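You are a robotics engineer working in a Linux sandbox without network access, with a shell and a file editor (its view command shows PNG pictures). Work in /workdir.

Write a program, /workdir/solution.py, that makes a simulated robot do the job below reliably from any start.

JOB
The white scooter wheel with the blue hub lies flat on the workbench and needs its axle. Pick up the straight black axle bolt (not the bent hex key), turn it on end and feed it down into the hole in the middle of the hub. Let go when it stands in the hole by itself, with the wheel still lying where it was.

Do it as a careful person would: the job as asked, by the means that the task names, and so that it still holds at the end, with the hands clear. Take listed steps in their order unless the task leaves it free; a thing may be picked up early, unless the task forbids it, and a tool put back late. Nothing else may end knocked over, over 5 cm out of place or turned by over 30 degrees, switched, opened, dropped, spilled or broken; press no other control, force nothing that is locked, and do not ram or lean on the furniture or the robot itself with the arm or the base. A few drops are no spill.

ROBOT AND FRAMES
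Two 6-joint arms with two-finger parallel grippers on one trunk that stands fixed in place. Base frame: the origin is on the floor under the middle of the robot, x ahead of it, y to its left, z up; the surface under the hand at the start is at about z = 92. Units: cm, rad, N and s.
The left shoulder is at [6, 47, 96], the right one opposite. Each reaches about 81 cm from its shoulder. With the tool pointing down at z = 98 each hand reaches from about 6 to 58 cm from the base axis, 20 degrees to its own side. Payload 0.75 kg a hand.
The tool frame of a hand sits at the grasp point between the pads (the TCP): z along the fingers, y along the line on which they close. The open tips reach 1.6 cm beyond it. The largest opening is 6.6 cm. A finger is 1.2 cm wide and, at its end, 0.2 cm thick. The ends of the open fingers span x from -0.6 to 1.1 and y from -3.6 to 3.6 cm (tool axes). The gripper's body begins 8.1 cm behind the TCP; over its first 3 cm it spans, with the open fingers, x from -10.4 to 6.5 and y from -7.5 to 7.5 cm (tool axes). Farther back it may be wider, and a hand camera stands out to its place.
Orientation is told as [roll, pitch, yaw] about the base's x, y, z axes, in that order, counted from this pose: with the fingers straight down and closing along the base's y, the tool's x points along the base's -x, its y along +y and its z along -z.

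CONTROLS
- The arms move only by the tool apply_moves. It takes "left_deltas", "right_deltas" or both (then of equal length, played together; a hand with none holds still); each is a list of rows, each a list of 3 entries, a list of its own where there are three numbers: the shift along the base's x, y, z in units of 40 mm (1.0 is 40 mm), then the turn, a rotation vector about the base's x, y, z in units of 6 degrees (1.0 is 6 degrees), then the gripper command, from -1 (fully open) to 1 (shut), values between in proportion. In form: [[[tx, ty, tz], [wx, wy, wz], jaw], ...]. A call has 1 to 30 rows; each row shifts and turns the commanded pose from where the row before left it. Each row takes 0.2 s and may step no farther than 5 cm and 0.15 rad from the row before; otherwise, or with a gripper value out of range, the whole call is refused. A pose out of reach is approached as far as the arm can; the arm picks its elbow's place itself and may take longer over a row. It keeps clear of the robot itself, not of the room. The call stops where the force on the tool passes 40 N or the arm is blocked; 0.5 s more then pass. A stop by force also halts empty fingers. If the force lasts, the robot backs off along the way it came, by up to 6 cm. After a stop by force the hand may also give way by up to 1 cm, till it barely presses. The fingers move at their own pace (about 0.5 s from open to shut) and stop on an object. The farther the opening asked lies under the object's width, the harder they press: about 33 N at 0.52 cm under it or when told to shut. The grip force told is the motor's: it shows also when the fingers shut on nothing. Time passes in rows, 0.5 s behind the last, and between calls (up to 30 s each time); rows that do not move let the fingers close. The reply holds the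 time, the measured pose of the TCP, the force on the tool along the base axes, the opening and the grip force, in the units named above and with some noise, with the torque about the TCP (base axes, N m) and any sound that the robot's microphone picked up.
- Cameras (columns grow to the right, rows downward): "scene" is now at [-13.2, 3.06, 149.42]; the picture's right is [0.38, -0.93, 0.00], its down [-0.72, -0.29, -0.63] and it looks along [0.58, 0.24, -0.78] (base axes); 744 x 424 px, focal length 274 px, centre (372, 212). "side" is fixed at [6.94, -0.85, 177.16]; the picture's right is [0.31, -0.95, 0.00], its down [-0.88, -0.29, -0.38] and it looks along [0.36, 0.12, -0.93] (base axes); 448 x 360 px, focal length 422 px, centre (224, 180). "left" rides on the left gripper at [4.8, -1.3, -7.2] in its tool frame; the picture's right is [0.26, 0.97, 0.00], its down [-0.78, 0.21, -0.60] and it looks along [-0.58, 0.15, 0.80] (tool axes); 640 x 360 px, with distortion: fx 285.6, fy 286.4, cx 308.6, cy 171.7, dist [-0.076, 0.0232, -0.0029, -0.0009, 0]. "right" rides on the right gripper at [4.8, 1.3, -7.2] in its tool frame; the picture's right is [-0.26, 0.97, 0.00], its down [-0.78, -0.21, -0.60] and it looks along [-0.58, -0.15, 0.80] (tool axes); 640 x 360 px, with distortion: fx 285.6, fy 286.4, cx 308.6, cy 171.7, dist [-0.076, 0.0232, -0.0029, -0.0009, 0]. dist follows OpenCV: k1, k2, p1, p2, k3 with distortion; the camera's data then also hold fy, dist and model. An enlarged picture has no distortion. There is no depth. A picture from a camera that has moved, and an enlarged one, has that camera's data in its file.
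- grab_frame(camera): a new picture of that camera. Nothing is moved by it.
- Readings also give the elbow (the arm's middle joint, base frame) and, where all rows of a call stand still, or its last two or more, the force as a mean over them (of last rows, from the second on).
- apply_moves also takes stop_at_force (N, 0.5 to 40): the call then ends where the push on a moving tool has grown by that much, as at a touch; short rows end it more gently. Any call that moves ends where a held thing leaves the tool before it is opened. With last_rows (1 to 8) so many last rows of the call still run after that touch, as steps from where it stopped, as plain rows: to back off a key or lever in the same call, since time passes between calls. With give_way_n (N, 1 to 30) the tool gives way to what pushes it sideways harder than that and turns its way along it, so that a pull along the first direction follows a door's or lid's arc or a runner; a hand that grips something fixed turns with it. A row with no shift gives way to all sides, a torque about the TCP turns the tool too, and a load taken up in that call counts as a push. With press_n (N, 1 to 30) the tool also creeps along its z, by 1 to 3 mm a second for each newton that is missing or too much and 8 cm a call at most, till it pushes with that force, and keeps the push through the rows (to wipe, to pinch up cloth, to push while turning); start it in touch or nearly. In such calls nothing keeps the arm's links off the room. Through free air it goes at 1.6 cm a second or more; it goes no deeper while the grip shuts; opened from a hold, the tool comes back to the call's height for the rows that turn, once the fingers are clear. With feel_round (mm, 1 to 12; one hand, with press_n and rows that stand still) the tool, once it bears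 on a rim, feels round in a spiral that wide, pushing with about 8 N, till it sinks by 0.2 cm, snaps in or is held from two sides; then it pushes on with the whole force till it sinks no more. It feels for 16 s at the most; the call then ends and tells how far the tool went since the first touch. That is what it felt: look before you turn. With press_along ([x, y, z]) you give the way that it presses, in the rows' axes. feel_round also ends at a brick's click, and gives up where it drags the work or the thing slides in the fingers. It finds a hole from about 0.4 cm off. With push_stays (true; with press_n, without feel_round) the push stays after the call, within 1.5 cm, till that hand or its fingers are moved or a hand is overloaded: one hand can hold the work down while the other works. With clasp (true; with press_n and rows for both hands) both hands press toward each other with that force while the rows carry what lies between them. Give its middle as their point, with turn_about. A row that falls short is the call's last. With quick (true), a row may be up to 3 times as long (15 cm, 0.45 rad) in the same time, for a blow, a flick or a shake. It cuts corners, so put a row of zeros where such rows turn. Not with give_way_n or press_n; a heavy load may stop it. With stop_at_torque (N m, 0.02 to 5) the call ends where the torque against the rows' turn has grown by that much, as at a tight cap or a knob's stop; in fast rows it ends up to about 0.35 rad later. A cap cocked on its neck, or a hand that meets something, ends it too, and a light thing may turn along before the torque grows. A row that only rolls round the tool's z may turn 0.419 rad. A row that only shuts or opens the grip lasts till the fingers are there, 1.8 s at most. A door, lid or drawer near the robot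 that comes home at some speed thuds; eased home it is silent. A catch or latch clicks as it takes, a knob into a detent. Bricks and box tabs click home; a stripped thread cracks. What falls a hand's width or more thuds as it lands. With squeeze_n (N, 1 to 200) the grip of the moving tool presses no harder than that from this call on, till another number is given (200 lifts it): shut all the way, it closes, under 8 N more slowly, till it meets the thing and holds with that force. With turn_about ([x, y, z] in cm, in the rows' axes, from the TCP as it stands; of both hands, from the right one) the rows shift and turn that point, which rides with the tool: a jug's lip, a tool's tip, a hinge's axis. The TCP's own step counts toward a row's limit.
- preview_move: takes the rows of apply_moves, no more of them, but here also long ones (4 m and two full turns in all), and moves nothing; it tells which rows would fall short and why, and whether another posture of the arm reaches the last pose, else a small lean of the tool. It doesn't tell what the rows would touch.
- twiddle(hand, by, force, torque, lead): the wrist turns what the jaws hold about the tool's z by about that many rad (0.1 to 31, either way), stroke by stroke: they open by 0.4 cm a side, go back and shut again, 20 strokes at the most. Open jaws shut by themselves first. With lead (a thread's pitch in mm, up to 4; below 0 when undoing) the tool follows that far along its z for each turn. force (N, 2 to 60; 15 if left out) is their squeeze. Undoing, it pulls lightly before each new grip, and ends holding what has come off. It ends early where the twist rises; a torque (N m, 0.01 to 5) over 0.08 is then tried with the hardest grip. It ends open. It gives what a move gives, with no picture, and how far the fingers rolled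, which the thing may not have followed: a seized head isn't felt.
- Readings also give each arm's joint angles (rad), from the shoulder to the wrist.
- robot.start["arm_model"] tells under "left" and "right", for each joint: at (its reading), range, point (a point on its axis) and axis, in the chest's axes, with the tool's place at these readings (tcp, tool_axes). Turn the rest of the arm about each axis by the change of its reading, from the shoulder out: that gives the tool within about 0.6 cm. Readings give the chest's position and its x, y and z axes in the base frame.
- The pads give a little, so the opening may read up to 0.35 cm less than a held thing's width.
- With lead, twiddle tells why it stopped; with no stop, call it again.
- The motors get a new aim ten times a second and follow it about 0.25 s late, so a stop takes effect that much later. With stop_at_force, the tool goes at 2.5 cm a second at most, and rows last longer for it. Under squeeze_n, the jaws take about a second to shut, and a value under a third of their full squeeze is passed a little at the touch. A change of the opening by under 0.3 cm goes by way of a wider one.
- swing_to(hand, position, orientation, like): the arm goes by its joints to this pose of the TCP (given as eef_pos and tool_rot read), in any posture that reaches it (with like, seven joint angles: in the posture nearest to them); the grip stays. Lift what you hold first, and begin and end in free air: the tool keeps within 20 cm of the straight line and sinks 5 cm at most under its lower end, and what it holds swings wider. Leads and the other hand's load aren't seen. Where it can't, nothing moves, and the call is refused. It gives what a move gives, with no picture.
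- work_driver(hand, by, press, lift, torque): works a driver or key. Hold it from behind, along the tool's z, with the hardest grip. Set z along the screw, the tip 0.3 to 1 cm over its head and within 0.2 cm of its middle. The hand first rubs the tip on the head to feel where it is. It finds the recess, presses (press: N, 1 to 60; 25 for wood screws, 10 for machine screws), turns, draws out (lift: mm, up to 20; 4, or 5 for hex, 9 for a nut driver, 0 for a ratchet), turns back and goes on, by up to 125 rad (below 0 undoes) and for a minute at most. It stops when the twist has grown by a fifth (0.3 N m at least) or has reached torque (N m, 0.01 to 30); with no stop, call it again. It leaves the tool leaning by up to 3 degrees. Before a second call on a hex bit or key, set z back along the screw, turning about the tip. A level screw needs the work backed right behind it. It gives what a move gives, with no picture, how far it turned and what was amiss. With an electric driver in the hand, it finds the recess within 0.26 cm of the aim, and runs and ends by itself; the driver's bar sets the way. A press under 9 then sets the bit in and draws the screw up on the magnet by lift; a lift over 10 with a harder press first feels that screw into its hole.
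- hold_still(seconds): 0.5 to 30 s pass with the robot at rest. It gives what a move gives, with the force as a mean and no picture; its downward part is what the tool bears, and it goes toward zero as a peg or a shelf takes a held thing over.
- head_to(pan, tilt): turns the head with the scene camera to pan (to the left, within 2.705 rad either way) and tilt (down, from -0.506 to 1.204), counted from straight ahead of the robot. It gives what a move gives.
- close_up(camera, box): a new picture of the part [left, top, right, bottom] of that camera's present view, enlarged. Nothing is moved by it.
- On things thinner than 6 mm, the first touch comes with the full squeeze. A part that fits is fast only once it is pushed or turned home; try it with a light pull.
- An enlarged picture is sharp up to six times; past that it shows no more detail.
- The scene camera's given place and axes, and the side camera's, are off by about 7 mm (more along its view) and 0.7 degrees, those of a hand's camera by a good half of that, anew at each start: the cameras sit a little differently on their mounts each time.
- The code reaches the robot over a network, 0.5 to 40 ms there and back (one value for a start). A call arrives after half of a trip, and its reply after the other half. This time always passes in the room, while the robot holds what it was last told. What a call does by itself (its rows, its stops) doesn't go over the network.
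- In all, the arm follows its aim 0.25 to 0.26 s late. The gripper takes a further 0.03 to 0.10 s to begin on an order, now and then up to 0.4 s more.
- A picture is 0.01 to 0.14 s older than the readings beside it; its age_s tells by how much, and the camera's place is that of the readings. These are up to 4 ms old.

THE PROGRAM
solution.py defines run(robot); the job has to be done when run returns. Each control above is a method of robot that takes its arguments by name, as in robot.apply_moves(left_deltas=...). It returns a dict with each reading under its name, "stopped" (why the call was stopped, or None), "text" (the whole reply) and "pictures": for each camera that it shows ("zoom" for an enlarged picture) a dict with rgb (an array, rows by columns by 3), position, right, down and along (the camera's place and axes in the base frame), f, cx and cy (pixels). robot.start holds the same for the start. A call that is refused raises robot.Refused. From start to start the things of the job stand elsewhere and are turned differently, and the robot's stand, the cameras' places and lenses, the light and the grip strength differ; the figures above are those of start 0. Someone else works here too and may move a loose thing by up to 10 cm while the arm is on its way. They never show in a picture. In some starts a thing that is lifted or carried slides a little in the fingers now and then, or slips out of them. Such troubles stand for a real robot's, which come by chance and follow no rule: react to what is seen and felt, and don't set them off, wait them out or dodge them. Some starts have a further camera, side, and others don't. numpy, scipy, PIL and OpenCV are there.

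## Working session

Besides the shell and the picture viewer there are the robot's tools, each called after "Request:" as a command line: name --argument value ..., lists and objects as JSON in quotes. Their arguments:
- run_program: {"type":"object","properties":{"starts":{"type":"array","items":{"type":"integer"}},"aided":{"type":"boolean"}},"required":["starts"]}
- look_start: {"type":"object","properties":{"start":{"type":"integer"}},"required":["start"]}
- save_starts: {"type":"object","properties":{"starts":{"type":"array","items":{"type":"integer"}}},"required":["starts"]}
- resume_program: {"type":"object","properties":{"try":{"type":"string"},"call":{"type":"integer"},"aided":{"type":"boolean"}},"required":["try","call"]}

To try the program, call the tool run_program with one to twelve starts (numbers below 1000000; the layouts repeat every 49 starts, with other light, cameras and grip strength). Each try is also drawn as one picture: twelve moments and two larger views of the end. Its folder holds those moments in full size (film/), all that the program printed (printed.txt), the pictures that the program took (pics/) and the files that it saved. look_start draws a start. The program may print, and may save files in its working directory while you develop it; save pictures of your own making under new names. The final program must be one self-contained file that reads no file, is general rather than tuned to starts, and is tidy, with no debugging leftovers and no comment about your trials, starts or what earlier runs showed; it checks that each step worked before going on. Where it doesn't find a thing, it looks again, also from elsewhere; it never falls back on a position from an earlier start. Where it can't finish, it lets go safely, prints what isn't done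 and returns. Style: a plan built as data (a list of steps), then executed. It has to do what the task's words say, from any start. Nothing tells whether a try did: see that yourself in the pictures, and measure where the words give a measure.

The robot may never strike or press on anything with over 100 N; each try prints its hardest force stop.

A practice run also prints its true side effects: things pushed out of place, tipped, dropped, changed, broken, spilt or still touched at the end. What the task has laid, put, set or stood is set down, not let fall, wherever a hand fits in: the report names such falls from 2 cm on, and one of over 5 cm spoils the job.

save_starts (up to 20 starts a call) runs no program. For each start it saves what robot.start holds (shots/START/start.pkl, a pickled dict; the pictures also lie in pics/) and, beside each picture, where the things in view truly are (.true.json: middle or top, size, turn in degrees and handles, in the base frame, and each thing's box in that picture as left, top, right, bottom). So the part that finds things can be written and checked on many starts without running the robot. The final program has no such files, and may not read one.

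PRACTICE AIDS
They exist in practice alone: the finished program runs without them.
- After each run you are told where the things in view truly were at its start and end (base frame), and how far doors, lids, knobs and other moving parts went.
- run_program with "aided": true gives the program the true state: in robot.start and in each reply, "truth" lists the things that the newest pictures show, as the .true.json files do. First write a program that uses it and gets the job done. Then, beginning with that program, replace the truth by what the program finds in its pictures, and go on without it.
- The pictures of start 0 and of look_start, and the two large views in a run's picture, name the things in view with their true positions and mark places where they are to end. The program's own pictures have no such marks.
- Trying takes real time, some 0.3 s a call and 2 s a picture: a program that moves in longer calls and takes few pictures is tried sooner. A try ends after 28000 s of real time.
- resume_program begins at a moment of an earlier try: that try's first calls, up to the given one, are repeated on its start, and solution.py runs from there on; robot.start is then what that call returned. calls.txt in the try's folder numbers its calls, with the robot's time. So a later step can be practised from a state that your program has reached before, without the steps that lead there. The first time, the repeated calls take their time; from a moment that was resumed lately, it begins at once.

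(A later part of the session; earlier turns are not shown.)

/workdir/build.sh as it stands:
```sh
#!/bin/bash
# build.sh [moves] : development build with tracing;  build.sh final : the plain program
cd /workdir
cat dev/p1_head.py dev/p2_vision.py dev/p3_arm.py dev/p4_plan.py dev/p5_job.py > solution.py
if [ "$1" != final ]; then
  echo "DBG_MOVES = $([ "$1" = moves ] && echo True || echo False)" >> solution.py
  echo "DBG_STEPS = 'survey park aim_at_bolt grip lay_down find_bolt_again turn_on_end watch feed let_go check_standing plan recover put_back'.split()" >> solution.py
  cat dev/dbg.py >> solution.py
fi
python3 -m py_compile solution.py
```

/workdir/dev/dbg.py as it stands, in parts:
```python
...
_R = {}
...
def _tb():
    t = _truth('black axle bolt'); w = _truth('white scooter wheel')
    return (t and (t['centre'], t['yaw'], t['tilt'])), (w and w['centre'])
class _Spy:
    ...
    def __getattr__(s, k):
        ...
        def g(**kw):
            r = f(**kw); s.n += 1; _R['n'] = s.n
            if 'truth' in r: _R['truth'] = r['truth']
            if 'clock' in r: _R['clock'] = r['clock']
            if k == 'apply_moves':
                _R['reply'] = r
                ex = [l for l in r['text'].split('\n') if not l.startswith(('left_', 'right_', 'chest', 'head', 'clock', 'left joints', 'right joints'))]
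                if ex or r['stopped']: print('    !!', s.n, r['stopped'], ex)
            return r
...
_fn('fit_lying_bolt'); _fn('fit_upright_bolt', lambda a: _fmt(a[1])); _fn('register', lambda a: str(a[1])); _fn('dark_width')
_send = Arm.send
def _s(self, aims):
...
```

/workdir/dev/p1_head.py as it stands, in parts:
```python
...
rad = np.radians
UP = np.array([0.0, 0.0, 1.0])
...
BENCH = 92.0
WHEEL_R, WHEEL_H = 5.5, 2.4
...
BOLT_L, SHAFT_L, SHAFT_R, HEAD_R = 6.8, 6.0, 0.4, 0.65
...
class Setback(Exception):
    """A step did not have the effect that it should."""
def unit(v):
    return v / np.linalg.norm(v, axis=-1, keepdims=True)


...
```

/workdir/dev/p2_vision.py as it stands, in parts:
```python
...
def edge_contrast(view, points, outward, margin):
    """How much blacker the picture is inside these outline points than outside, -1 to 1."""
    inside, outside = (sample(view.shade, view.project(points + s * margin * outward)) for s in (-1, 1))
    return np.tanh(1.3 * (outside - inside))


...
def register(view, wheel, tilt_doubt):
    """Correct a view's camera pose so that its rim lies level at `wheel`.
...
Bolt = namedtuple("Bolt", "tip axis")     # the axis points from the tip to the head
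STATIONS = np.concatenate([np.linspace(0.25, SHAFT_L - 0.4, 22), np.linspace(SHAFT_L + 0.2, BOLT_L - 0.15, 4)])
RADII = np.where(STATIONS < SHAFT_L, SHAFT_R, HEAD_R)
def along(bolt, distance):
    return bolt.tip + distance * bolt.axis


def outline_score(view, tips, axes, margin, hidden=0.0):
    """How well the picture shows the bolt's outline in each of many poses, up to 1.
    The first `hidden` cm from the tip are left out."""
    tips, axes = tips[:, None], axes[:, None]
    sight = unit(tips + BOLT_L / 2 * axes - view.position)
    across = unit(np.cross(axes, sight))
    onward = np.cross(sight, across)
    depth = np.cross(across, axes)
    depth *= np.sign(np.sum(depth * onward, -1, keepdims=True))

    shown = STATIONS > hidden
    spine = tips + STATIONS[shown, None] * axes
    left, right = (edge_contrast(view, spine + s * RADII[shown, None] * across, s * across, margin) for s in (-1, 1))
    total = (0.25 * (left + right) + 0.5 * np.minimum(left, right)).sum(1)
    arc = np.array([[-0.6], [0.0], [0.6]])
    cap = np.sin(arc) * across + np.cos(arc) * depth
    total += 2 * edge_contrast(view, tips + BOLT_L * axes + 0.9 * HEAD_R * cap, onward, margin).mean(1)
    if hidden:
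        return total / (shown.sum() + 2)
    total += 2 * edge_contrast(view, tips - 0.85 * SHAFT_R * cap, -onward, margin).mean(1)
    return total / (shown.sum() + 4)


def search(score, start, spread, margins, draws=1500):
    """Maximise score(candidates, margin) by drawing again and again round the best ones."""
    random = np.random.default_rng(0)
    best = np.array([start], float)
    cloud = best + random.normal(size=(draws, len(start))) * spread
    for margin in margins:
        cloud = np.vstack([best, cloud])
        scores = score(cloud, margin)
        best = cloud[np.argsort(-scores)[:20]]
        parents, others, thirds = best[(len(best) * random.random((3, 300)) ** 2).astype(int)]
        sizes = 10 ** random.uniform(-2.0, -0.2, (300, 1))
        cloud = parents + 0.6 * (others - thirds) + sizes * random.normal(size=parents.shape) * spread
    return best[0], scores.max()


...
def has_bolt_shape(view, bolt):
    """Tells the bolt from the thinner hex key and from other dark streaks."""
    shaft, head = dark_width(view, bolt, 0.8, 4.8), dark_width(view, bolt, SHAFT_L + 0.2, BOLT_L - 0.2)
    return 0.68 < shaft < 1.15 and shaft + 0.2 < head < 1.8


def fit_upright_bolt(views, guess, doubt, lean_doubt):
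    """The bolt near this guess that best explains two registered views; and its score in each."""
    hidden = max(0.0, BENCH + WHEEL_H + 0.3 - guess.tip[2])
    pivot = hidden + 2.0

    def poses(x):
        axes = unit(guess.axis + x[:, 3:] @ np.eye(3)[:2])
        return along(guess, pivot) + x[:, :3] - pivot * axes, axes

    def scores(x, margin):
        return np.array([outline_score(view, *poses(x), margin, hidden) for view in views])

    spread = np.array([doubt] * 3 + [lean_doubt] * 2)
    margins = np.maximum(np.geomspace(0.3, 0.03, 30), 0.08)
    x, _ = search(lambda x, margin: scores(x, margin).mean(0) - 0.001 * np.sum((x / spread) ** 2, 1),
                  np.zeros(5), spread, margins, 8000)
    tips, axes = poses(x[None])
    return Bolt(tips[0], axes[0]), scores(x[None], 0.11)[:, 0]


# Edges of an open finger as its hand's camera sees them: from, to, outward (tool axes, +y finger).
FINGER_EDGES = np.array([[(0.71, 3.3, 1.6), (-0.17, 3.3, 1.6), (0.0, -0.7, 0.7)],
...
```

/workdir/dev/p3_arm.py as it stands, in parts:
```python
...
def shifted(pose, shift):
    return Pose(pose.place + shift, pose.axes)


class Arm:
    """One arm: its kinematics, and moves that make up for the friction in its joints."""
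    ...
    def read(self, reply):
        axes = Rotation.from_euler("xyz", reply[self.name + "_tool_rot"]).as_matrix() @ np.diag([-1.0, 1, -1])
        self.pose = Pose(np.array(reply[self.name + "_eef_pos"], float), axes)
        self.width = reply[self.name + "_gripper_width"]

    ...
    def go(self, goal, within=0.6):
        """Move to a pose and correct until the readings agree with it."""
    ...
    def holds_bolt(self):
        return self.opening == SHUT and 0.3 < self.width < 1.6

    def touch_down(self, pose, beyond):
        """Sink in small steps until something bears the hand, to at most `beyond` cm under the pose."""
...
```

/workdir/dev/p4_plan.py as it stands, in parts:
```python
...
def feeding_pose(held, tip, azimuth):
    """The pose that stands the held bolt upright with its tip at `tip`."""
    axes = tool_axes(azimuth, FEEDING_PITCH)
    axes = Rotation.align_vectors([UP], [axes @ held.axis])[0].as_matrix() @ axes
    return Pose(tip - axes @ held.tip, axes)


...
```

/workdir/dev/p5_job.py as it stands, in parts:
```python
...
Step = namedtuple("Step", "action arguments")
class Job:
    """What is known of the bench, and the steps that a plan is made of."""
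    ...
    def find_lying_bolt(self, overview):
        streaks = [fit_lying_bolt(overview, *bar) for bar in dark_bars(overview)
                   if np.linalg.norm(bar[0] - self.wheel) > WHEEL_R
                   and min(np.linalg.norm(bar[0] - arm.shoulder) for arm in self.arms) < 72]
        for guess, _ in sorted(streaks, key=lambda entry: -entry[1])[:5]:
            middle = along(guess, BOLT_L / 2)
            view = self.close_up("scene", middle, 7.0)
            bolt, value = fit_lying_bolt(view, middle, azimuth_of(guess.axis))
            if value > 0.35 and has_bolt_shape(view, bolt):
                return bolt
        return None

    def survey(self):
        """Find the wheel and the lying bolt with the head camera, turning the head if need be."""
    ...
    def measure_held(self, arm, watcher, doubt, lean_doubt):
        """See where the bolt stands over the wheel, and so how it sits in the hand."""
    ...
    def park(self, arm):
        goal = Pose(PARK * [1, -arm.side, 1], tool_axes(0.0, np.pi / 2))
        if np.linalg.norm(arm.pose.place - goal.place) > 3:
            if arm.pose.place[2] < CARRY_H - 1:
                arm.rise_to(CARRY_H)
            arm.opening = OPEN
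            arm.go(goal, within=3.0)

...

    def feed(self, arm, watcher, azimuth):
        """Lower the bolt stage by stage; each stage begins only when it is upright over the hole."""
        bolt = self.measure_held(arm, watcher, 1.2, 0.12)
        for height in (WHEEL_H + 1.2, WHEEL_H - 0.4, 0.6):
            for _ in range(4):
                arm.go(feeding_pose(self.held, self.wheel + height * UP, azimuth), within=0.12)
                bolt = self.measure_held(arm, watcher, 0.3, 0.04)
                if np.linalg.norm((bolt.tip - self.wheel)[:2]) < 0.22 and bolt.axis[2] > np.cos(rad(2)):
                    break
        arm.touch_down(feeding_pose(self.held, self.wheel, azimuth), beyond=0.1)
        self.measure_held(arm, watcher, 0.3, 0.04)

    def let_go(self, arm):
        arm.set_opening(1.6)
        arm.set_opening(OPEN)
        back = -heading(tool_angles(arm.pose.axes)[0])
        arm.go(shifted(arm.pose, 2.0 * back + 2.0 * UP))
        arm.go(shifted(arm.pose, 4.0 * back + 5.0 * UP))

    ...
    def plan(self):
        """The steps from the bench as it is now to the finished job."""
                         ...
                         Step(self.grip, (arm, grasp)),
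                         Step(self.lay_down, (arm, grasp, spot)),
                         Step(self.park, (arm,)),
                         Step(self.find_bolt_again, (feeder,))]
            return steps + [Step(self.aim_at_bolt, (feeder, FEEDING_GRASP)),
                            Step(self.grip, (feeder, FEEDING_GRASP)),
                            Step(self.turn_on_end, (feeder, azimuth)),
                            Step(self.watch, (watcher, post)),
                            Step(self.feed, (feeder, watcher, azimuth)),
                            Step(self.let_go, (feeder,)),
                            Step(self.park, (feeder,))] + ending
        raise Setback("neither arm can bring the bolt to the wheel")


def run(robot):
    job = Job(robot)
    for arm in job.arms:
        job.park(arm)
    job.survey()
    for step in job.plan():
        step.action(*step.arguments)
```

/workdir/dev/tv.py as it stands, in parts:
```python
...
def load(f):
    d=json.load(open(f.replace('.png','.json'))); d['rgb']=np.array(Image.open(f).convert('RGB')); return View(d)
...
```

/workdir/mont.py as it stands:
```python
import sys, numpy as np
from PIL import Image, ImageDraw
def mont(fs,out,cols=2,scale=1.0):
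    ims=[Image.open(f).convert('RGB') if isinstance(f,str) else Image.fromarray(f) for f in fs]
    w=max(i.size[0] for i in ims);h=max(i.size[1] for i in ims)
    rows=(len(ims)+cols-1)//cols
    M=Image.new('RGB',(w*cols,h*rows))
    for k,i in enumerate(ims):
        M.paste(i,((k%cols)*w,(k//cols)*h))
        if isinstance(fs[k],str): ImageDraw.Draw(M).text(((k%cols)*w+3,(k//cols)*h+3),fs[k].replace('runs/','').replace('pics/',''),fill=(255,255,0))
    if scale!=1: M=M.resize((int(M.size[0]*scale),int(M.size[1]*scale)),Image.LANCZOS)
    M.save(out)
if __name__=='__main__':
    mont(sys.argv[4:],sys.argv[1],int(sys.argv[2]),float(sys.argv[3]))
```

```bash
cd /workdir; cat runs/008_start0/printed.txt | cut -c1-260; ls runs/008_start0/pics
```

```text
[None t=None] park left
      . 1 left 10 P([ 25.9   39.96 116.65] [-0.2 89.4 -0.7]) aim- [-0.37  0.24 -0.47] w 6.61 F [10.2, -4.8, 9.7]
     go left P([ 26.  40. 116.] [-0. 90.  0.]) miss [-0.1  -0.04  0.65] [-0.7 -0.6 -0.2] calls 1 w 6.61
[1 t=2.7] park right
      . 2 right 13 P([ 25.77 -40.2  116.7 ] [-0.1 89.9  0.8]) aim- [-0.24  0.   -0.52] w 6.61 F [9.1, 4.1, 6.3]
     go right P([ 26. -40. 116.] [-0. 90.  0.]) miss [-0.23 -0.2   0.7 ] [ 0.8 -0.1 -0.1] calls 1 w 6.61
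[2 t=5.9] survey 
    5 fit_lying_bolt  -> B(mid [34.77  2.94 92.55] tip [31.58  1.76 92.43] az -159.6 lean 88.0) 0.63 | true (([34.3, 3.4, 92.6], -160.0, 1), [50.0, 7.0, 93.2])
    6 fit_lying_bolt  -> B(mid [34.77  2.94 92.55] tip [31.58  1.77 92.43] az -159.9 lean 88.0) 0.83 | true (([34.3, 3.4, 92.6], -160.0, 1), [50.0, 7.0, 93.2])
    6 dark_width  -> 0.76 | true 
    6 dark_width  -> 1.16 | true 
[6 t=7.2] plan 
[6 t=7.2] aim_at_bolt left G(0,116,0)
      . 7 left 17 P([34.78  3.67 96.29] [ 20.8 115.6   2.4]) aim- [ 0.13 -0.67  0.19] w 6.61 F [-20.2, 22.4, -7.1]
      . 8 left 1 P([35.14  3.05 97.99] [ 20.  116.1  -0.2]) aim- [ 0.21 -0.47  0.2 ] w 6.61 F [-22.8, 23.9, -8.1]
     go left P([35.13  3.07 98.01] [ 20.1 116.    0. ]) miss [ 0.01 -0.02 -0.02] [-0.2 -0.  -0.1] calls 2 w 6.61
    9 fit_lying_bolt  -> B(mid [34.27  3.27 92.92] tip [31.09  2.07 92.8 ] az -159.3 lean 88.0) 0.69 | true (([34.3, 3.4, 92.6], -160.0, 1), [50.0, 7.0, 93.2])
[9 t=14.5] grip left G(0,116,0)
      . 10 left 3 P([35.16  3.03 98.03] [ 19.9 116.1  -0.4]) aim- [ 0.19 -0.45  0.16] w 2.81 F [-11.6, 12.4, -3.3]
      . 11 left 1 P([35.82  3.74 95.61] [ 20.9 115.8   0.4]) aim- [ 0.24 -0.32  1.9 ] w 2.81 F [23.9, -26.1, 4.1]
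     go left P([35.81  3.85 95.88] [ 20.7 116.    0. ]) miss [ 0.01 -0.11 -0.27] [ 0.4 -0.1  0.3] calls 1 w 2.81
      . 12 left 1 P([35.82  3.73 94.74] [ 20.8 115.9   0. ]) aim- [ 0.28 -0.27  1.64] w 2.81 F [22.4, -23.5, 3.6]
     go left P([35.81  3.85 94.48] [ 20.7 116.    0. ]) miss [ 0.01 -0.12  0.26] [ 0.  -0.1  0.1] calls 1 w 2.81
      . 13 left 1 P([35.82  3.83 94.49] [ 20.8 116.1   0. ]) aim- [ 0.28 -0.26  1.69] w 2.81 F [22.8, -24.8, 3.1]
      . 14 left 1 P([35.85  3.81 94.22] [ 20.3 116.1  -0.4]) aim- [ 0.25 -0.22  1.76] w 2.81 F [23.1, -25.2, 3.9]
      . 15 left 1 P([35.93  3.9  94.11] [ 20.8 115.8  -0. ]) aim- [ 0.14 -0.28  1.67] w 2.81 F [10.3, -11.0, -1.8]
      . 16 left 1 P([35.78  3.79 94.08] [ 20.9 116.3  -0.2]) aim- [ 0.12 -0.29  1.54] w 2.81 F [22.0, -22.3, 4.2]
      . 17 left 1 P([35.81  3.94 93.93] [ 20.7 116.    0.2]) aim- [ 0.19 -0.33  1.45] w 2.81 F [-7.5, 6.9, -7.7]
      . 18 left 1 P([35.82  3.94 93.96] [ 20.7 115.9   0.1]) aim- [ 0.19 -0.42  1.22] w 2.81 F [-7.2, 7.0, -4.6]
      . 19 left 1 P([35.91  3.81 93.65] [ 20.6 115.8  -0.5]) aim- [ 0.05 -0.34 -0.55] w 2.72 F [1.5, 1.2, 7.7]
      . 20 left 1 P([35.89  3.85 93.65] [ 20.7 115.9  -0.4]) aim- [-0.13 -0.21 -0.72] w 2.83 F [-5.6, 6.5, 3.8]
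      . 21 left 1 P([35.89  3.86 93.65] [ 20.7 115.9  -0.4]) aim- [-0.21 -0.22 -0.92] w 2.83 F [1.2, 0.4, 8.9]
      . 22 left 3 P([35.77  3.88 93.68] [ 20.5 116.1   0. ]) aim- [-0.09 -0.24 -0.95] w 0.59 F [-12.2, 14.4, 3.7]
      . 23 left 3 P([35.65  3.81 98.2 ] [ 20.4 116.3   0.7]) aim- [ 0.12 -0.33  0.23] w 0.59 F [-23.6, 24.9, -9.1]
     go left P([35.77  3.88 99.  ] [ 20.5 116.1   0. ]) miss [-0.12 -0.07 -0.8 ] [ 0.6  0.4 -0.1] calls 1 w 0.59
[23 t=27.6] turn_on_end left -1.38
      . 24 left 2 P([ 35.29   4.35 102.  ] [ 20.1 115.9   0.6]) aim- [ 0.06 -0.35  0.15] w 0.59 F [-22.8, 24.6, -10.2]
     go left P([ 35.31   4.17 101.98] [ 20.4 116.3   0.7]) miss [-0.02  0.18  0.02] [ 0.  -0.4 -0.4] calls 1 w 0.59
      . 25 left 18 P([ 50.78   6.42 102.83] [-81.2  26.   -1.6]) aim- [ 0.04 -0.1  -0.25] w 0.59 F [2.7, -3.3, 5.8]
      . 26 left 1 P([ 50.26   7.57 101.75] [-79.2  27.9  -0.6]) aim- [-0.24 -0.16  1.99] w 0.58 F [18.8, -8.6, -1.7]
     go left P([ 50.17   7.43 101.98] [-79.  28.   0.]) miss [ 0.09  0.14 -0.23] [-0.2  0.5 -0.1] calls 2 w 0.58
[26 t=33.5] watch right P([ 49.94  -8.41 102.86] [96. 56.  0.])
      . 27 right 17 P([ 49.6   -8.17 101.03] [96.2 57.3  3.1]) aim- [-0.08  0.54 -0.02] w 6.61 F [-21.8, -13.7, -6.3]
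      . 28 right 1 P([ 49.89  -8.29 102.32] [96.4 56.   0.5]) aim- [-0.17  0.08  2.16] w 6.61 F [25.0, 15.1, 6.3]
     go right P([ 49.94  -8.41 102.86] [96. 56.  0.]) miss [-0.05  0.12 -0.54] [-0.1  0.5  0.5] calls 2 w 6.61
[29 t=38.3] feed left right -1.38
    30 register [50.34  6.54 92.  ] -> [50.38  6.55 92.  ] | true 
    31 register [50.34  6.54 92.  ] -> [50.35  9.12 92.  ] | true 
    31 fit_upright_bolt B(mid [ 50.41   6.68 100.07] tip [50.38  6.66 96.67] az -157.2 lean 0.6) -> B(mid [50.5   6.07 99.75] tip [50.49  6.12 96.35] az 104.5 lean 0.9) [0.66 0.67] | true (([50.2, 6.6, 99.8], 106.0, 88), [50.0, 7.0, 93.2])
      . 32 left 1 P([ 50.01   7.99 101.  ] [-78.8  27.4  -0.3]) aim- [-0.03  0.02  1.97] w 0.58 F [20.3, -10.0, -1.2]
     go left P([ 50.09   8.07 100.98] [-79.   27.   -0.5]) miss [-0.08 -0.08  0.02] [ 0.4 -0.1  0.2] calls 1 w 0.58
    33 register [50.34  6.54 92.  ] -> [50.38  6.55 92.  ] | true 
    34 register [50.34  6.54 92.  ] -> [50.33  9.05 92.  ] | true 
    34 fit_upright_bolt B(mid [50.27  6.48 99.01] tip [50.28  6.5  95.61] az 74.1 lean 0.4) -> B(mid [50.4   6.42 98.93] tip [50.39  6.43 95.53] az 132.7 lean 0.2) [0.65 0.69] | true (([50.0, 7.0, 99.0], 111.0, 89), [50.0, 7.0, 93.2])
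      . 35 left 1 P([50.03  8.22 99.79] [-78.9  27.1  -0.1]) aim- [ 0.08 -0.16 -0.45] w 0.58 F [2.3, -2.4, 6.2]
      . 36 left 1 P([49.95  8.14 99.36] [-78.9  27.1  -0.2]) aim- [-0.03 -0.31 -0.35] w 0.58 F [4.0, -1.3, 5.6]
     go left P([49.95  8.12 99.46] [-79.   27.2  -0.2]) miss [-0.    0.02 -0.1 ] [-0.1 -0.1  0.2] calls 2 w 0.58
    37 register [50.34  6.54 92.  ] -> [50.38  6.54 92.  ] | true 
    38 register [50.34  6.54 92.  ] -> [50.33  9.01 92.  ] | true 
    38 fit_upright_bolt B(mid [50.35  6.56 97.3 ] tip [50.35  6.55 93.9 ] az -61.9 lean 0.1) -> B(mid [50.35  6.56 97.3 ] tip [50.36  6.54 93.9 ] az -55.5 lean 0.4) [0.61 0.62] | true (([50.0, 7.1, 97.4], 98.0, 89), [50.0, 7.0, 93.2])
      . 39 left 1 P([49.94  8.15 98.13] [-79.   27.7  -0.5]) aim- [-0.03 -0.34 -0.42] w 0.58 F [2.2, -0.2, 5.0]
     go left P([49.95  8.11 98.07] [-79.   27.4  -0.3]) miss [-0.01  0.04  0.06] [0.3 0.2 0. ] calls 1 w 0.58
    40 register [50.34  6.54 92.  ] -> [50.39  6.55 92.  ] | true 
    41 register [50.34  6.54 92.  ] -> [50.32  8.99 92.  ] | true 
    41 fit_upright_bolt B(mid [50.32  6.59 96.05] tip [50.31  6.6  92.65] az 128.6 lean 0.3) -> B(mid [50.35  6.57 94.96] tip [50.04  6.51 91.57] az -168.0 lean 5.3) [0.51 0.53] | true (([50.0, 7.1, 96.0], 113.0, 88), [50.0, 7.0, 93.2])
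      . 42 left 1 P([49.62  7.91 98.98] [-79.3  27.8   4.3]) aim- [-0.12 -0.1   1.81] w 0.58 F [18.2, -8.5, -1.7]
      . 43 left 1 P([49.48  7.93 99.05] [-79.6  27.6   5.1]) aim- [0.05 0.04 1.9 ] w 0.58 F [18.8, -10.1, -2.3]
      . 44 left 1 P([49.77  8.24 99.14] [-78.8  27.9   5. ]) aim- [ 0.28 -0.12  2.43] w 0.58 F [-2.8, 0.3, -8.6]
      . 45 left 1 P([49.65  8.07 99.22] [-79.   27.8   4.9]) aim- [ 0.01 -0.32  2.37] w 0.58 F [-3.2, 1.6, -9.4]
     go left P([49.65  8.06 99.15] [-79.1  27.8   4.8]) miss [-0.    0.01  0.07] [-0.  -0.1  0.1] calls 4 w 0.58
    46 register [50.34  6.54 92.  ] -> [50.38  6.55 92.  ] | true 
    47 register [50.34  6.54 92.  ] -> [50.34  9.02 92.  ] | true 
    47 fit_upright_bolt B(mid [50.35  6.55 96.07] tip [50.35  6.55 92.67] az -8.5 lean 0.1) -> B(mid [50.34  6.57 95.24] tip [50.62  6.61 91.85] az 8.7 lean 4.8) [0.57 0.62] | true (([49.8, 7.1, 97.3], 29.0, 88), [50.0, 7.0, 93.2])
      . 48 left 1 P([ 49.92   8.06 100.02] [-78.8  28.    0.2]) aim- [ 0.33 -0.26  0.31] w 0.58 F [-17.2, 8.4, -1.8]
     go left P([ 49.98   8.09 100.01] [-79.   28.    0.1]) miss [-0.06 -0.03  0.01] [ 0.1 -0.1  0.2] calls 1 w 0.58
    49 register [50.34  6.54 92.  ] -> [50.39  6.55 92.  ] | true 
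    50 register [50.34  6.54 92.  ] -> [50.33  9.09 92.  ] | true 
    50 fit_upright_bolt B(mid [50.29  6.51 96.01] tip [50.3   6.52 92.61] az 22.3 lean 0.1) -> B(mid [50.32  6.53 95.61] tip [50.43  6.55 92.21] az 8.1 lean 1.9) [0.59 0.68] | true (([49.9, 7.1, 98.0], 91.0, 88), [50.0, 7.0, 93.2])
      . 51 left 1 P([50.06  8.03 99.88] [-79.1  28.3  -1.6]) aim- [ 0.37 -0.2   0.24] w 0.58 F [-17.8, 7.9, -0.9]
      . 52 left 1 P([50.19  8.08 99.75] [-78.9  27.8  -2. ]) aim- [ 0.19 -0.05 -0.32] w 0.58 F [3.4, -1.3, 5.4]
      . 53 left 1 P([50.1   8.14 99.47] [-79.   28.1  -1.8]) aim- [ 0.05 -0.2  -0.3 ] w 0.58 F [4.1, -1.3, 4.9]
    54 register [50.34  6.54 92.  ] -> [50.39  6.55 92.  ] | true 
    55 register [50.34  6.54 92.  ] -> [50.33  9.04 92.  ] | true 
    55 fit_upright_bolt B(mid [50.33  6.59 95.06] tip [50.32  6.58 91.66] az -156.3 lean 0.2) -> B(mid [50.33  6.61 94.86] tip [50.34  6.68 91.46] az 80.0 lean 1.2) [0.6  0.64] | true (([50.0, 7.1, 97.4], 137.0, 88), [50.0, 7.0, 93.2])
[55 t=54.2] let_go left
      . 56 left 3 P([50.04  8.1  99.4 ] [-79.2  28.1  -1.8]) aim- [ 0.11 -0.16 -0.23] w 1.58 F [-5.8, 2.4, -0.5]
      . 57 left 3 P([50.05  8.09 99.42] [-79.2  28.1  -1.8]) aim- [ 0.1  -0.15 -0.25] w 6.56 F [-6.0, 2.7, 0.0]
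      . 58 left 2 P([ 49.76  10.01 101.57] [-79.1  28.3  -1.5]) aim- [-0.21  0.08  1.61] w 6.56 F [17.3, -11.0, -1.9]
     go left P([ 49.68  10.05 101.42] [-79.2  28.1  -1.8]) miss [ 0.08 -0.04  0.15] [ 0.2 -0.3  0.1] calls 1 w 6.56
      . 59 left 3 P([ 49.13  13.8  106.5 ] [-79.3  28.2  -1.7]) aim- [-0.46  0.22  1.59] w 6.56 F [14.9, -6.1, -1.1]
     go left P([ 49.01  13.94 106.57] [-79.1  28.3  -1.5]) miss [ 0.12 -0.14 -0.07] [-0.1  0.2 -0.2] calls 1 w 6.56
[59 t=60.8] park left
      . 60 left 15 P([ 25.82  39.94 116.65] [-1.5 87.3 -1.8]) aim- [-0.49  0.05 -0.33] w 6.56 F [8.0, -3.2, 6.9]
     go left P([ 26.  40. 116.] [-0. 90.  0.]) miss [-0.18 -0.06  0.65] [-1.8 -2.7 -1.5] calls 1 w 6.56
[60 t=64.4] check_standing right
    61 register [50.34  6.54 92.  ] -> [50.37  6.55 92.  ] | true 
    62 register [50.34  6.54 92.  ] -> [50.34  9.19 92.  ] | true 
    62 fit_upright_bolt B(mid [50.34  6.54 95.4 ] tip [50.34  6.54 92.  ] az -180.0 lean 0.0) -> B(mid [50.25  6.57 95.34] tip [50.25  6.54 91.94] az -83.5 lean 0.4) [0.86 0.88] | true (([49.9, 7.1, 95.4], 104.0, 88), [50.0, 7.0, 93.2])
[62 t=64.4] park right
      . 63 right 17 P([ 25.77 -40.26 116.52] [ 1.1 86.   1.2]) aim- [-0.47 -0.1  -0.56] w 6.61 F [7.9, 3.9, 7.3]
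     go right P([ 26. -40. 116.] [-0. 90.  0.]) miss [-0.23 -0.26  0.52] [ 1.2 -4.   1. ] calls 1 w 6.61
end 63 69.2 (([49.9, 7.1, 95.4], 104.0, 88), [50.0, 7.0, 93.2])
000_left.json
000_left.png
000_right.json
000_right.png
000_scene.json
000_scene.png
000_side.json
000_side.png
005_scene.json
005_scene.png
006_zoom.json
006_zoom.png
007_zoom.json
007_zoom.png
011_left.json
011_left.png
035_right.json
035_right.png
036_zoom.json
036_zoom.png
037_zoom.json
037_zoom.png
039_zoom.json
039_zoom.png
040_zoom.json
040_zoom.png
043_zoom.json
043_zoom.png
044_zoom.json
044_zoom.png
047_zoom.json
047_zoom.png
048_zoom.json
048_zoom.png
053_zoom.json
053_zoom.png
054_zoom.json
054_zoom.png
057_zoom.json
057_zoom.png
058_zoom.json
058_zoom.png
062_zoom.json
062_zoom.png
063_zoom.json
063_zoom.png
071_zoom.json
071_zoom.png
072_zoom.json
072_zoom.png
```

View /workdir/runs/008_start0/film.png

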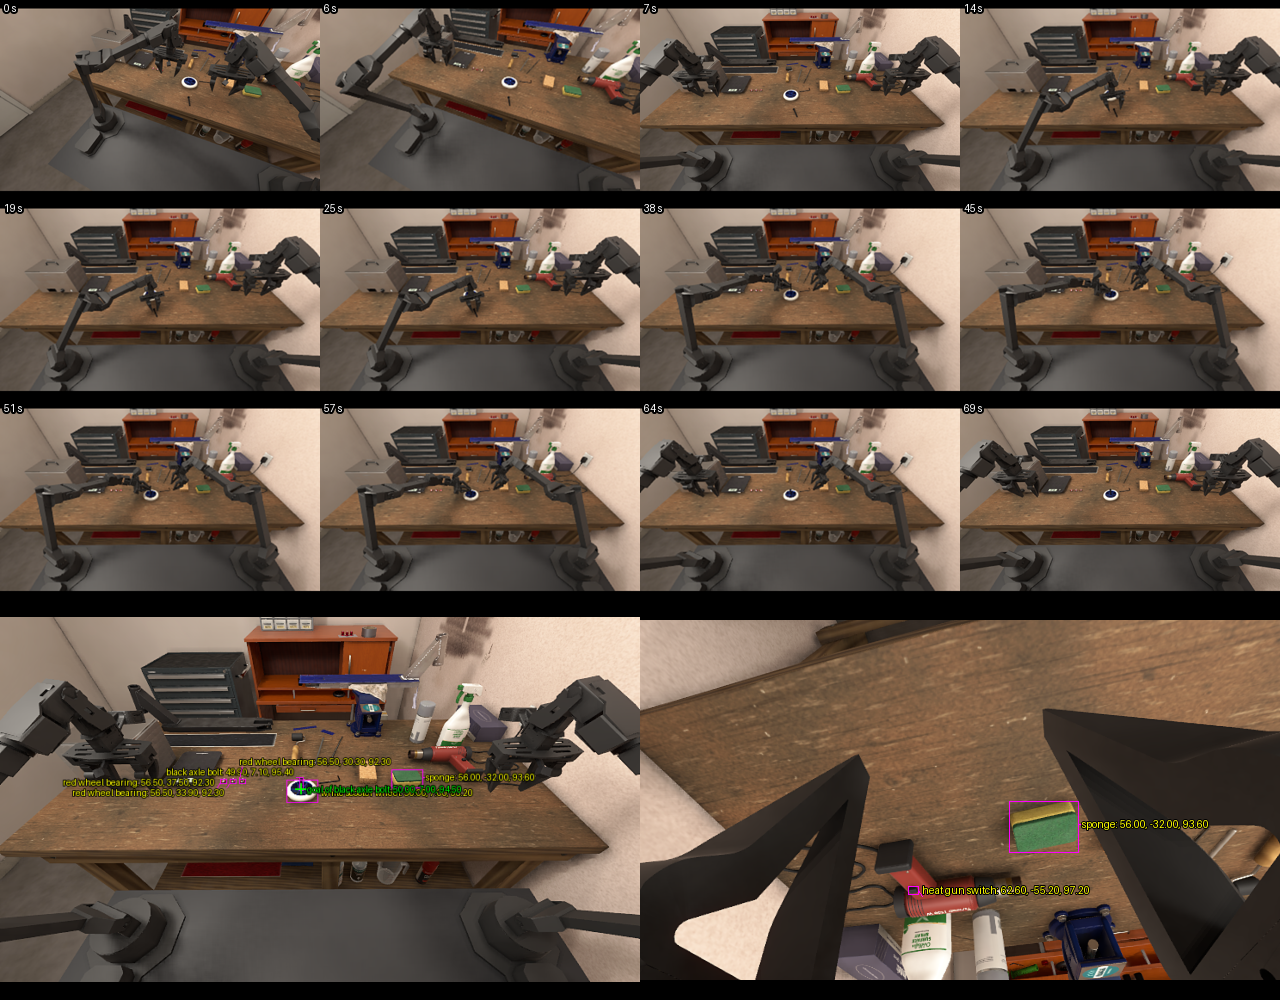

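```bash
cd /workdir; python3 mont.py /tmp/m.png 2 1.0 runs/008_start0/pics/0{36,37,43,44,47,48,62,63}_zoom.png; python3 -c "
from PIL import Image; print(Image.open('/tmp/m.png').size)"; cat dev/tv.py
```

```text
(1488, 1696)
import json,glob,time,sys
from PIL import Image
exec(open('/workdir/dev/p1_head.py').read()+open('/workdir/dev/p2_vision.py').read())
np.set_printoptions(suppress=True,precision=2,linewidth=200)
def load(f):
    d=json.load(open(f.replace('.png','.json'))); d['rgb']=np.array(Image.open(f).convert('RGB')); return View(d)
def draw_bolt(view,bolt,img=None,col=(0,255,0)):
    img=view.rgb.astype(np.uint8).copy() if img is None else img
    ac=unit(np.cross(bolt.axis,bolt.tip-view.position))
    for s in (-1,1):
        for p in view.project(bolt.tip+STATIONS[:,None]*bolt.axis+s*RADII[:,None]*ac): cv2.circle(img,tuple(np.round(p).astype(int)),1,col,-1)
    for p in view.project(np.array([bolt.tip,along(bolt,BOLT_L)])): cv2.circle(img,tuple(np.round(p).astype(int)),2,(255,0,0),-1)
    return img
```

View /tmp/m.png

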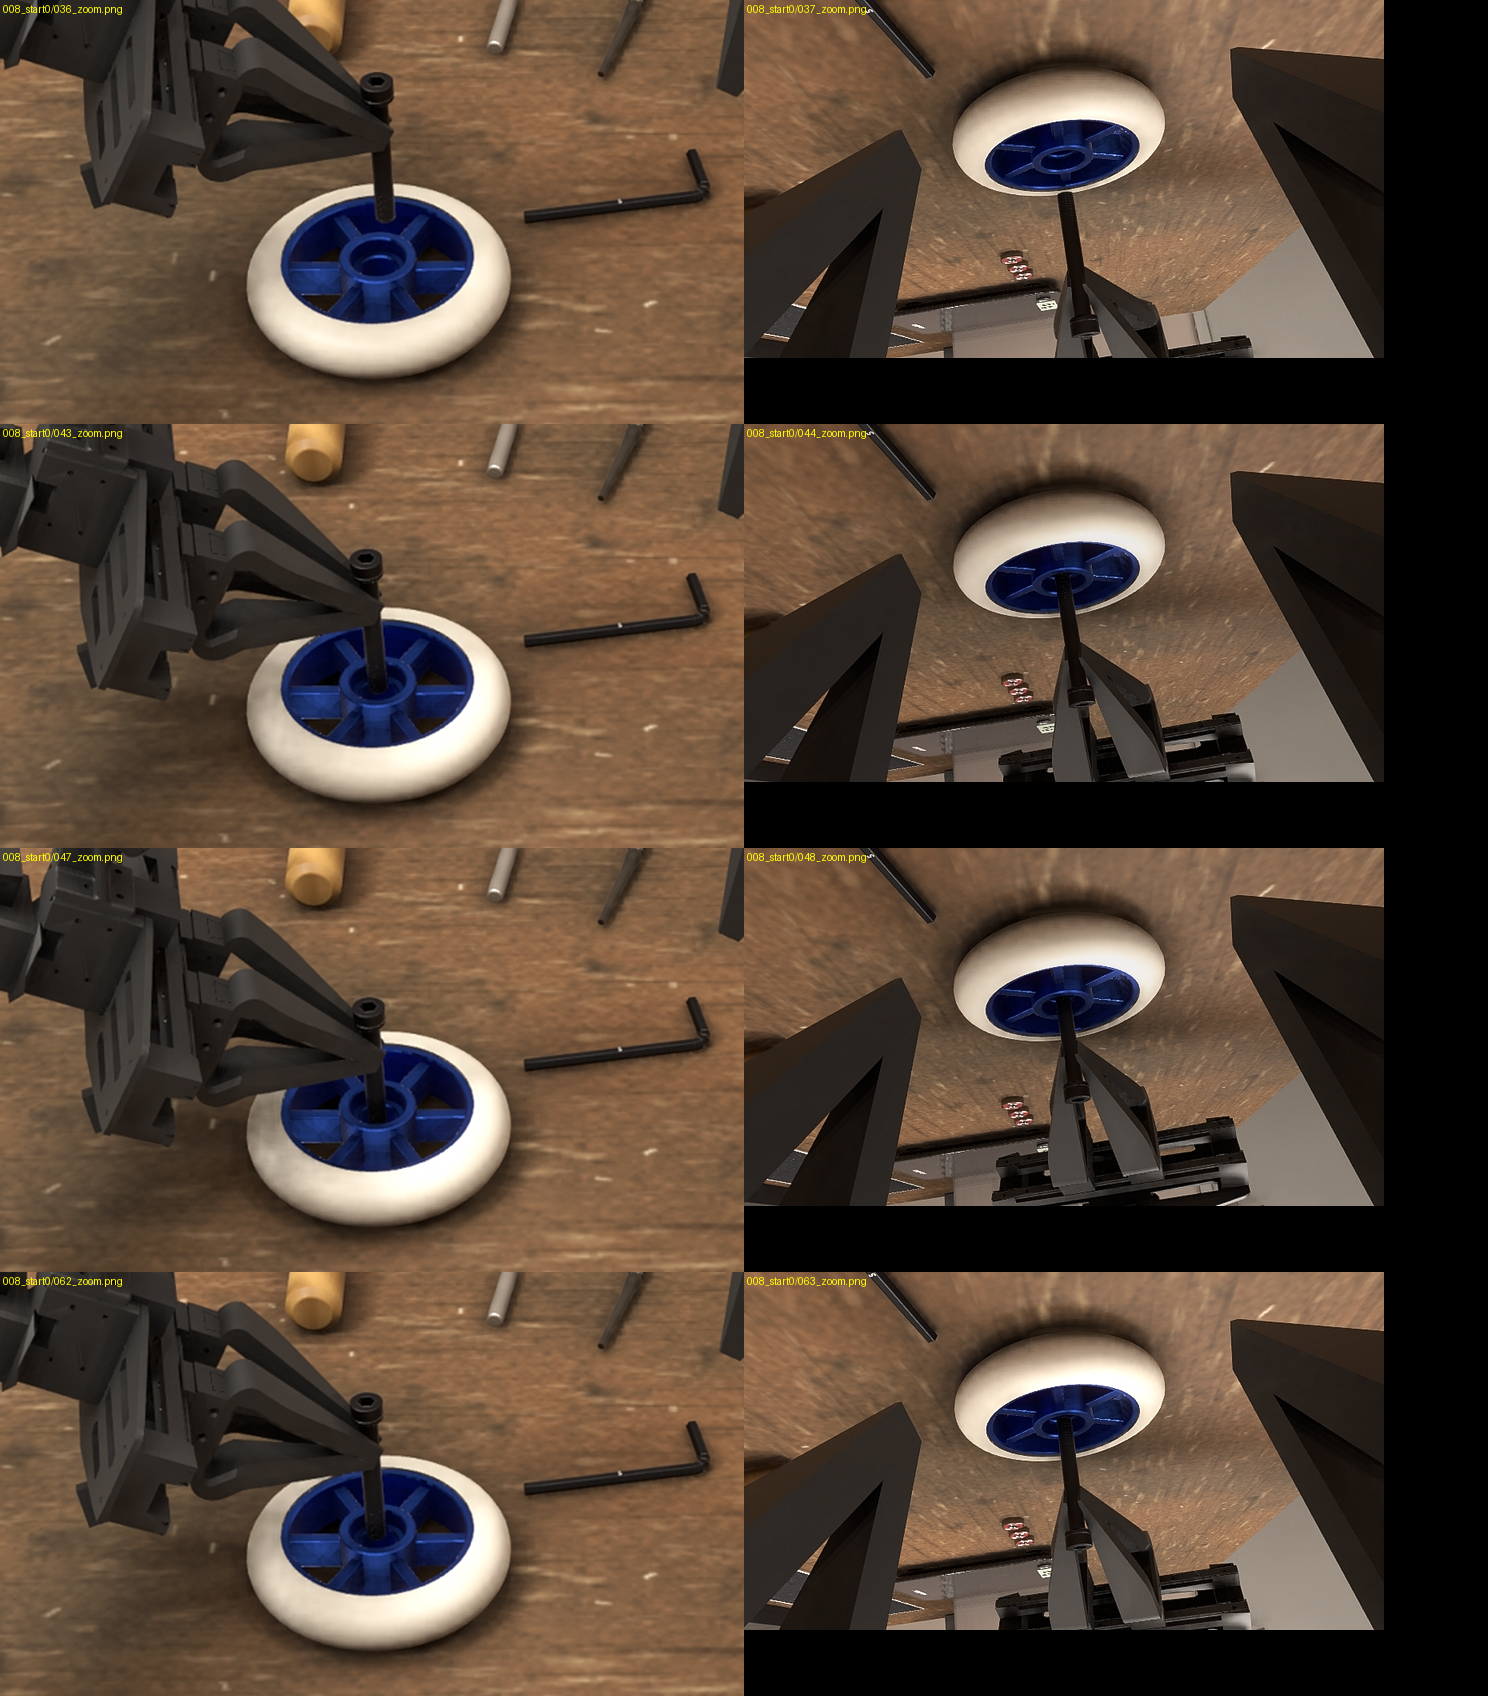

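```bash
cd /workdir; python3 - <<'EOF'
import re
p=open('dev/p2_vision.py').read()
old=p[p.index('def outline_score'):p.index('def search(')]
new='''def outline_score(view, tips, axes, margin, floor=0.0):
    """How well the picture shows the bolt's outline in each of many poses, up to 1.
    What lies under the height `floor` is taken as hidden, and counts as fair."""
    tips, axes = tips[:, None], axes[:, None]
    sight = unit(tips + BOLT_L / 2 * axes - view.position)
    across = unit(np.cross(axes, sight))
    onward = np.cross(sight, across)
    depth = np.cross(across, axes)
    depth *= np.sign(np.sum(depth * onward, -1, keepdims=True))

    spine = tips + STATIONS[:, None] * axes
    left, right = (edge_contrast(view, spine + s * RADII[:, None] * across, s * across, margin) for s in (-1, 1))
    sides = np.where(spine[..., 2] > floor, 0.25 * (left + right) + 0.5 * np.minimum(left, right), 0.4)
    arc = np.array([[-0.6], [0.0], [0.6]])
    cap = np.sin(arc) * across + np.cos(arc) * depth
    top = edge_contrast(view, tips + BOLT_L * axes + 0.9 * HEAD_R * cap, onward, margin).mean(1)
    end = edge_contrast(view, tips - 0.85 * SHAFT_R * cap, -onward, margin).mean(1)
    end = np.where(tips[:, 0, 2] > floor, end, 0.4)
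    return (sides.sum(1) + 3 * top + 3 * end) / (len(STATIONS) + 6)


'''
p=p.replace(old,new)
old=p[p.index('def fit_upright_bolt'):p.index('# Edges of an open finger')]
new='''def fit_upright_bolt(views, guess, doubt, lean_doubt):
    """The bolt near this guess that best explains two registered views; and its score in each."""
    def poses(x):
        axes = unit(guess.axis + x[:, 3:] @ np.eye(3)[:2])
        return along(guess, BOLT_L / 2) + x[:, :3] - BOLT_L / 2 * axes, axes

    def scores(x, margin):
        return np.array([outline_score(view, *poses(x), margin, BENCH + WHEEL_H - 0.2) for view in views])

    spread = np.array([doubt] * 3 + [lean_doubt] * 2)
    margins = np.maximum(np.geomspace(0.3, 0.03, 30), 0.08)
    x, _ = search(lambda x, margin: scores(x, margin).mean(0) - 0.002 * np.sum((x / spread) ** 2, 1),
                  np.zeros(5), spread, margins, 8000)
    tips, axes = poses(x[None])
    return Bolt(tips[0], axes[0]), scores(x[None], 0.11)[:, 0]


'''
p=p.replace(old,new)
open('dev/p2_vision.py','w').write(p)

p=open('dev/p5_job.py').read()
p=p.replace("if value > 0.35 and has_bolt_shape(view, bolt):","if value > 0.42 and has_bolt_shape(view, bolt):")
old=p[p.index('    def feed('):p.index('    def let_go')]
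new='''    def line_up(self, arm, watcher, azimuth):
        """Bring the bolt upright, its tip just over the middle of the hole."""
        self.measure_held(arm, watcher, 1.2, 0.12)
        for _ in range(6):
            arm.go(feeding_pose(self.held, self.wheel + (WHEEL_H + 0.9) * UP, azimuth), within=0.12)
            bolt = self.measure_held(arm, watcher, 0.3, 0.04)
            if np.linalg.norm((bolt.tip - self.wheel)[:2]) < 0.25 and bolt.axis[2] > np.cos(rad(2.5)):
                return
        raise Setback("the bolt won't come upright over the hole")

    def feed(self, arm, watcher, azimuth):
        """Lower the bolt through the hub until it stands on the bench."""
        low = feeding_pose(self.held, self.wheel, azimuth)
        arm.go(shifted(low, (WHEEL_H - 0.2) * UP), within=0.12)
        arm.touch_down(low, beyond=0.3)
        bolt = self.measure_held(arm, watcher, 0.3, 0.04)
        if bolt.tip[2] > BENCH + 0.7:
            raise Setback("the bolt has not gone down into the hole")

'''
p=p.replace(old,new)
p=p.replace("                            Step(self.feed, (feeder, watcher, azimuth)),","                            Step(self.line_up, (feeder, watcher, azimuth)),\n                            Step(self.feed, (feeder, watcher, azimuth)),")
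old=p[p.index('def run(robot)'):]
new='''def run(robot):
    job = Job(robot)
    for _ in range(5):
        try:
            for arm in job.arms:
                if arm.holds_bolt():
                    print("GIVING UP, holding")
                    return
                job.park(arm)
            job.survey()
            for step in job.plan():
                step.action(*step.arguments)
            print("The bolt stands in the hub.")
            return
        except (Setback, robot.Refused) as trouble:
            print(f"SETBACK: {trouble}.")
'''
p=p.replace(old,new)
open('dev/p5_job.py','w').write(p)

p=open('dev/dbg.py').read()
p=p.replace("            if k == 'apply_moves':","            if k == 'close_up': _R['zooms'] = _R.get('zooms', 0) + 1\n            if k == 'apply_moves':")
p=p.replace("_send = Arm.send","""import json as _json
_cu = Job.close_up
def _c(self, camera, point, radius):
    v = _cu(self, camera, point, radius); v.zoom = _R['zooms'] - 1; _R['wheel'] = self.wheel; return v
Job.close_up = _c
_fu = fit_upright_bolt
def fit_upright_bolt(views, guess, *d):
    r = _fu(views, guess, *d)
    open('fits.jsonl', 'a').write(_json.dumps(dict(zooms=[v.zoom for v in views], wheel=_R['wheel'].tolist(), guess=[x.tolist() for x in guess], doubts=d, result=[x.tolist() for x in r[0]], truth=_tb())) + '\\n')
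    return r
_send = Arm.send""")
open('dev/dbg.py','w').write(p)
EOF
sed -i "s/watch feed/watch line_up feed/" build.sh; ./build.sh moves
cat > dev/t8.py <<'EOF'
exec(open('/workdir/dev/tv.py').read())
wheel=np.array([50.34,6.54,92.])
for (a,b),z,tz in zip([(36,37),(39,40),(43,44),(47,48),(53,54),(57,58),(62,63),(71,72)],[96.67,95.6,93.9,92.65,93.8,94.6,94.0,92],[99.8,99,97.4,96,97.3,98,97.4,95.4]):
    vs=[load('/workdir/runs/008_start0/pics/%03d_zoom.png'%i) for i in (a,b)]
    register(vs[0],wheel,rad(.7)); register(vs[1],wheel,rad(6))
    for d in ((0.3,0.04),(1.2,0.12)):
        t=time.time(); bo,s=fit_upright_bolt(vs,Bolt(np.array([*wheel[:2],z]),UP),*d)
        print(a,d,bo.tip-wheel,bo.axis,s,'true tip z %.1f'%(tz-3.4-92),'%.1fs'%(time.time()-t))
EOF
python3 dev/t8.py
```

```text
36 (0.3, 0.04) [ 0.15 -0.41  4.35] [ 0.   -0.02  1.  ] [0.68 0.66] true tip z 4.4 0.9s
36 (1.2, 0.12) [ 0.15 -0.42  4.35] [ 0.   -0.01  1.  ] [0.68 0.66] true tip z 4.4 0.7s
39 (0.3, 0.04) [ 0.05 -0.12  3.53] [ 0. -0.  1.] [0.66 0.69] true tip z 3.6 0.7s
39 (1.2, 0.12) [ 0.05 -0.12  3.53] [ 0. -0.  1.] [0.66 0.69] true tip z 3.6 0.8s
43 (0.3, 0.04) [ 0.02 -0.01  1.9 ] [-0.    0.01  1.  ] [0.6  0.61] true tip z 2.0 0.8s
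43 (1.2, 0.12) [ 0.01 -0.01  1.95] [-0.    0.01  1.  ] [0.61 0.6 ] true tip z 2.0 0.7s
47 (0.3, 0.04) [-0.03  0.03  0.49] [ 0. -0.  1.] [0.48 0.51] true tip z 0.6 0.8s
47 (1.2, 0.12) [-0.04  0.03  0.49] [ 0.01 -0.    1.  ] [0.48 0.51] true tip z 0.6 0.9s
53 (0.3, 0.04) [0.13 0.05 1.75] [-0.09 -0.02  1.  ] [0.54 0.61] true tip z 1.9 0.9s
53 (1.2, 0.12) [0.13 0.05 1.75] [-0.09 -0.02  1.  ] [0.54 0.61] true tip z 1.9 0.9s
57 (0.3, 0.04) [-0.02  0.    2.53] [-0.01 -0.01  1.  ] [0.65 0.66] true tip z 2.6 1.1s
57 (1.2, 0.12) [-0.02 -0.    2.53] [-0.01 -0.01  1.  ] [0.65 0.66] true tip z 2.6 0.8s
62 (0.3, 0.04) [-0.06  0.06  1.95] [ 0.03 -0.    1.  ] [0.61 0.61] true tip z 2.0 0.8s
62 (1.2, 0.12) [-0.06  0.05  1.95] [ 0.03 -0.    1.  ] [0.61 0.61] true tip z 2.0 0.8s
71 (0.3, 0.04) [-0.1  -0.   -0.07] [0.   0.01 1.  ] [0.7  0.71] true tip z 0.0 1.0s
71 (1.2, 0.12) [-0.1   0.   -0.07] [0.   0.01 1.  ] [0.7  0.71] true tip z 0.0 0.8s
```

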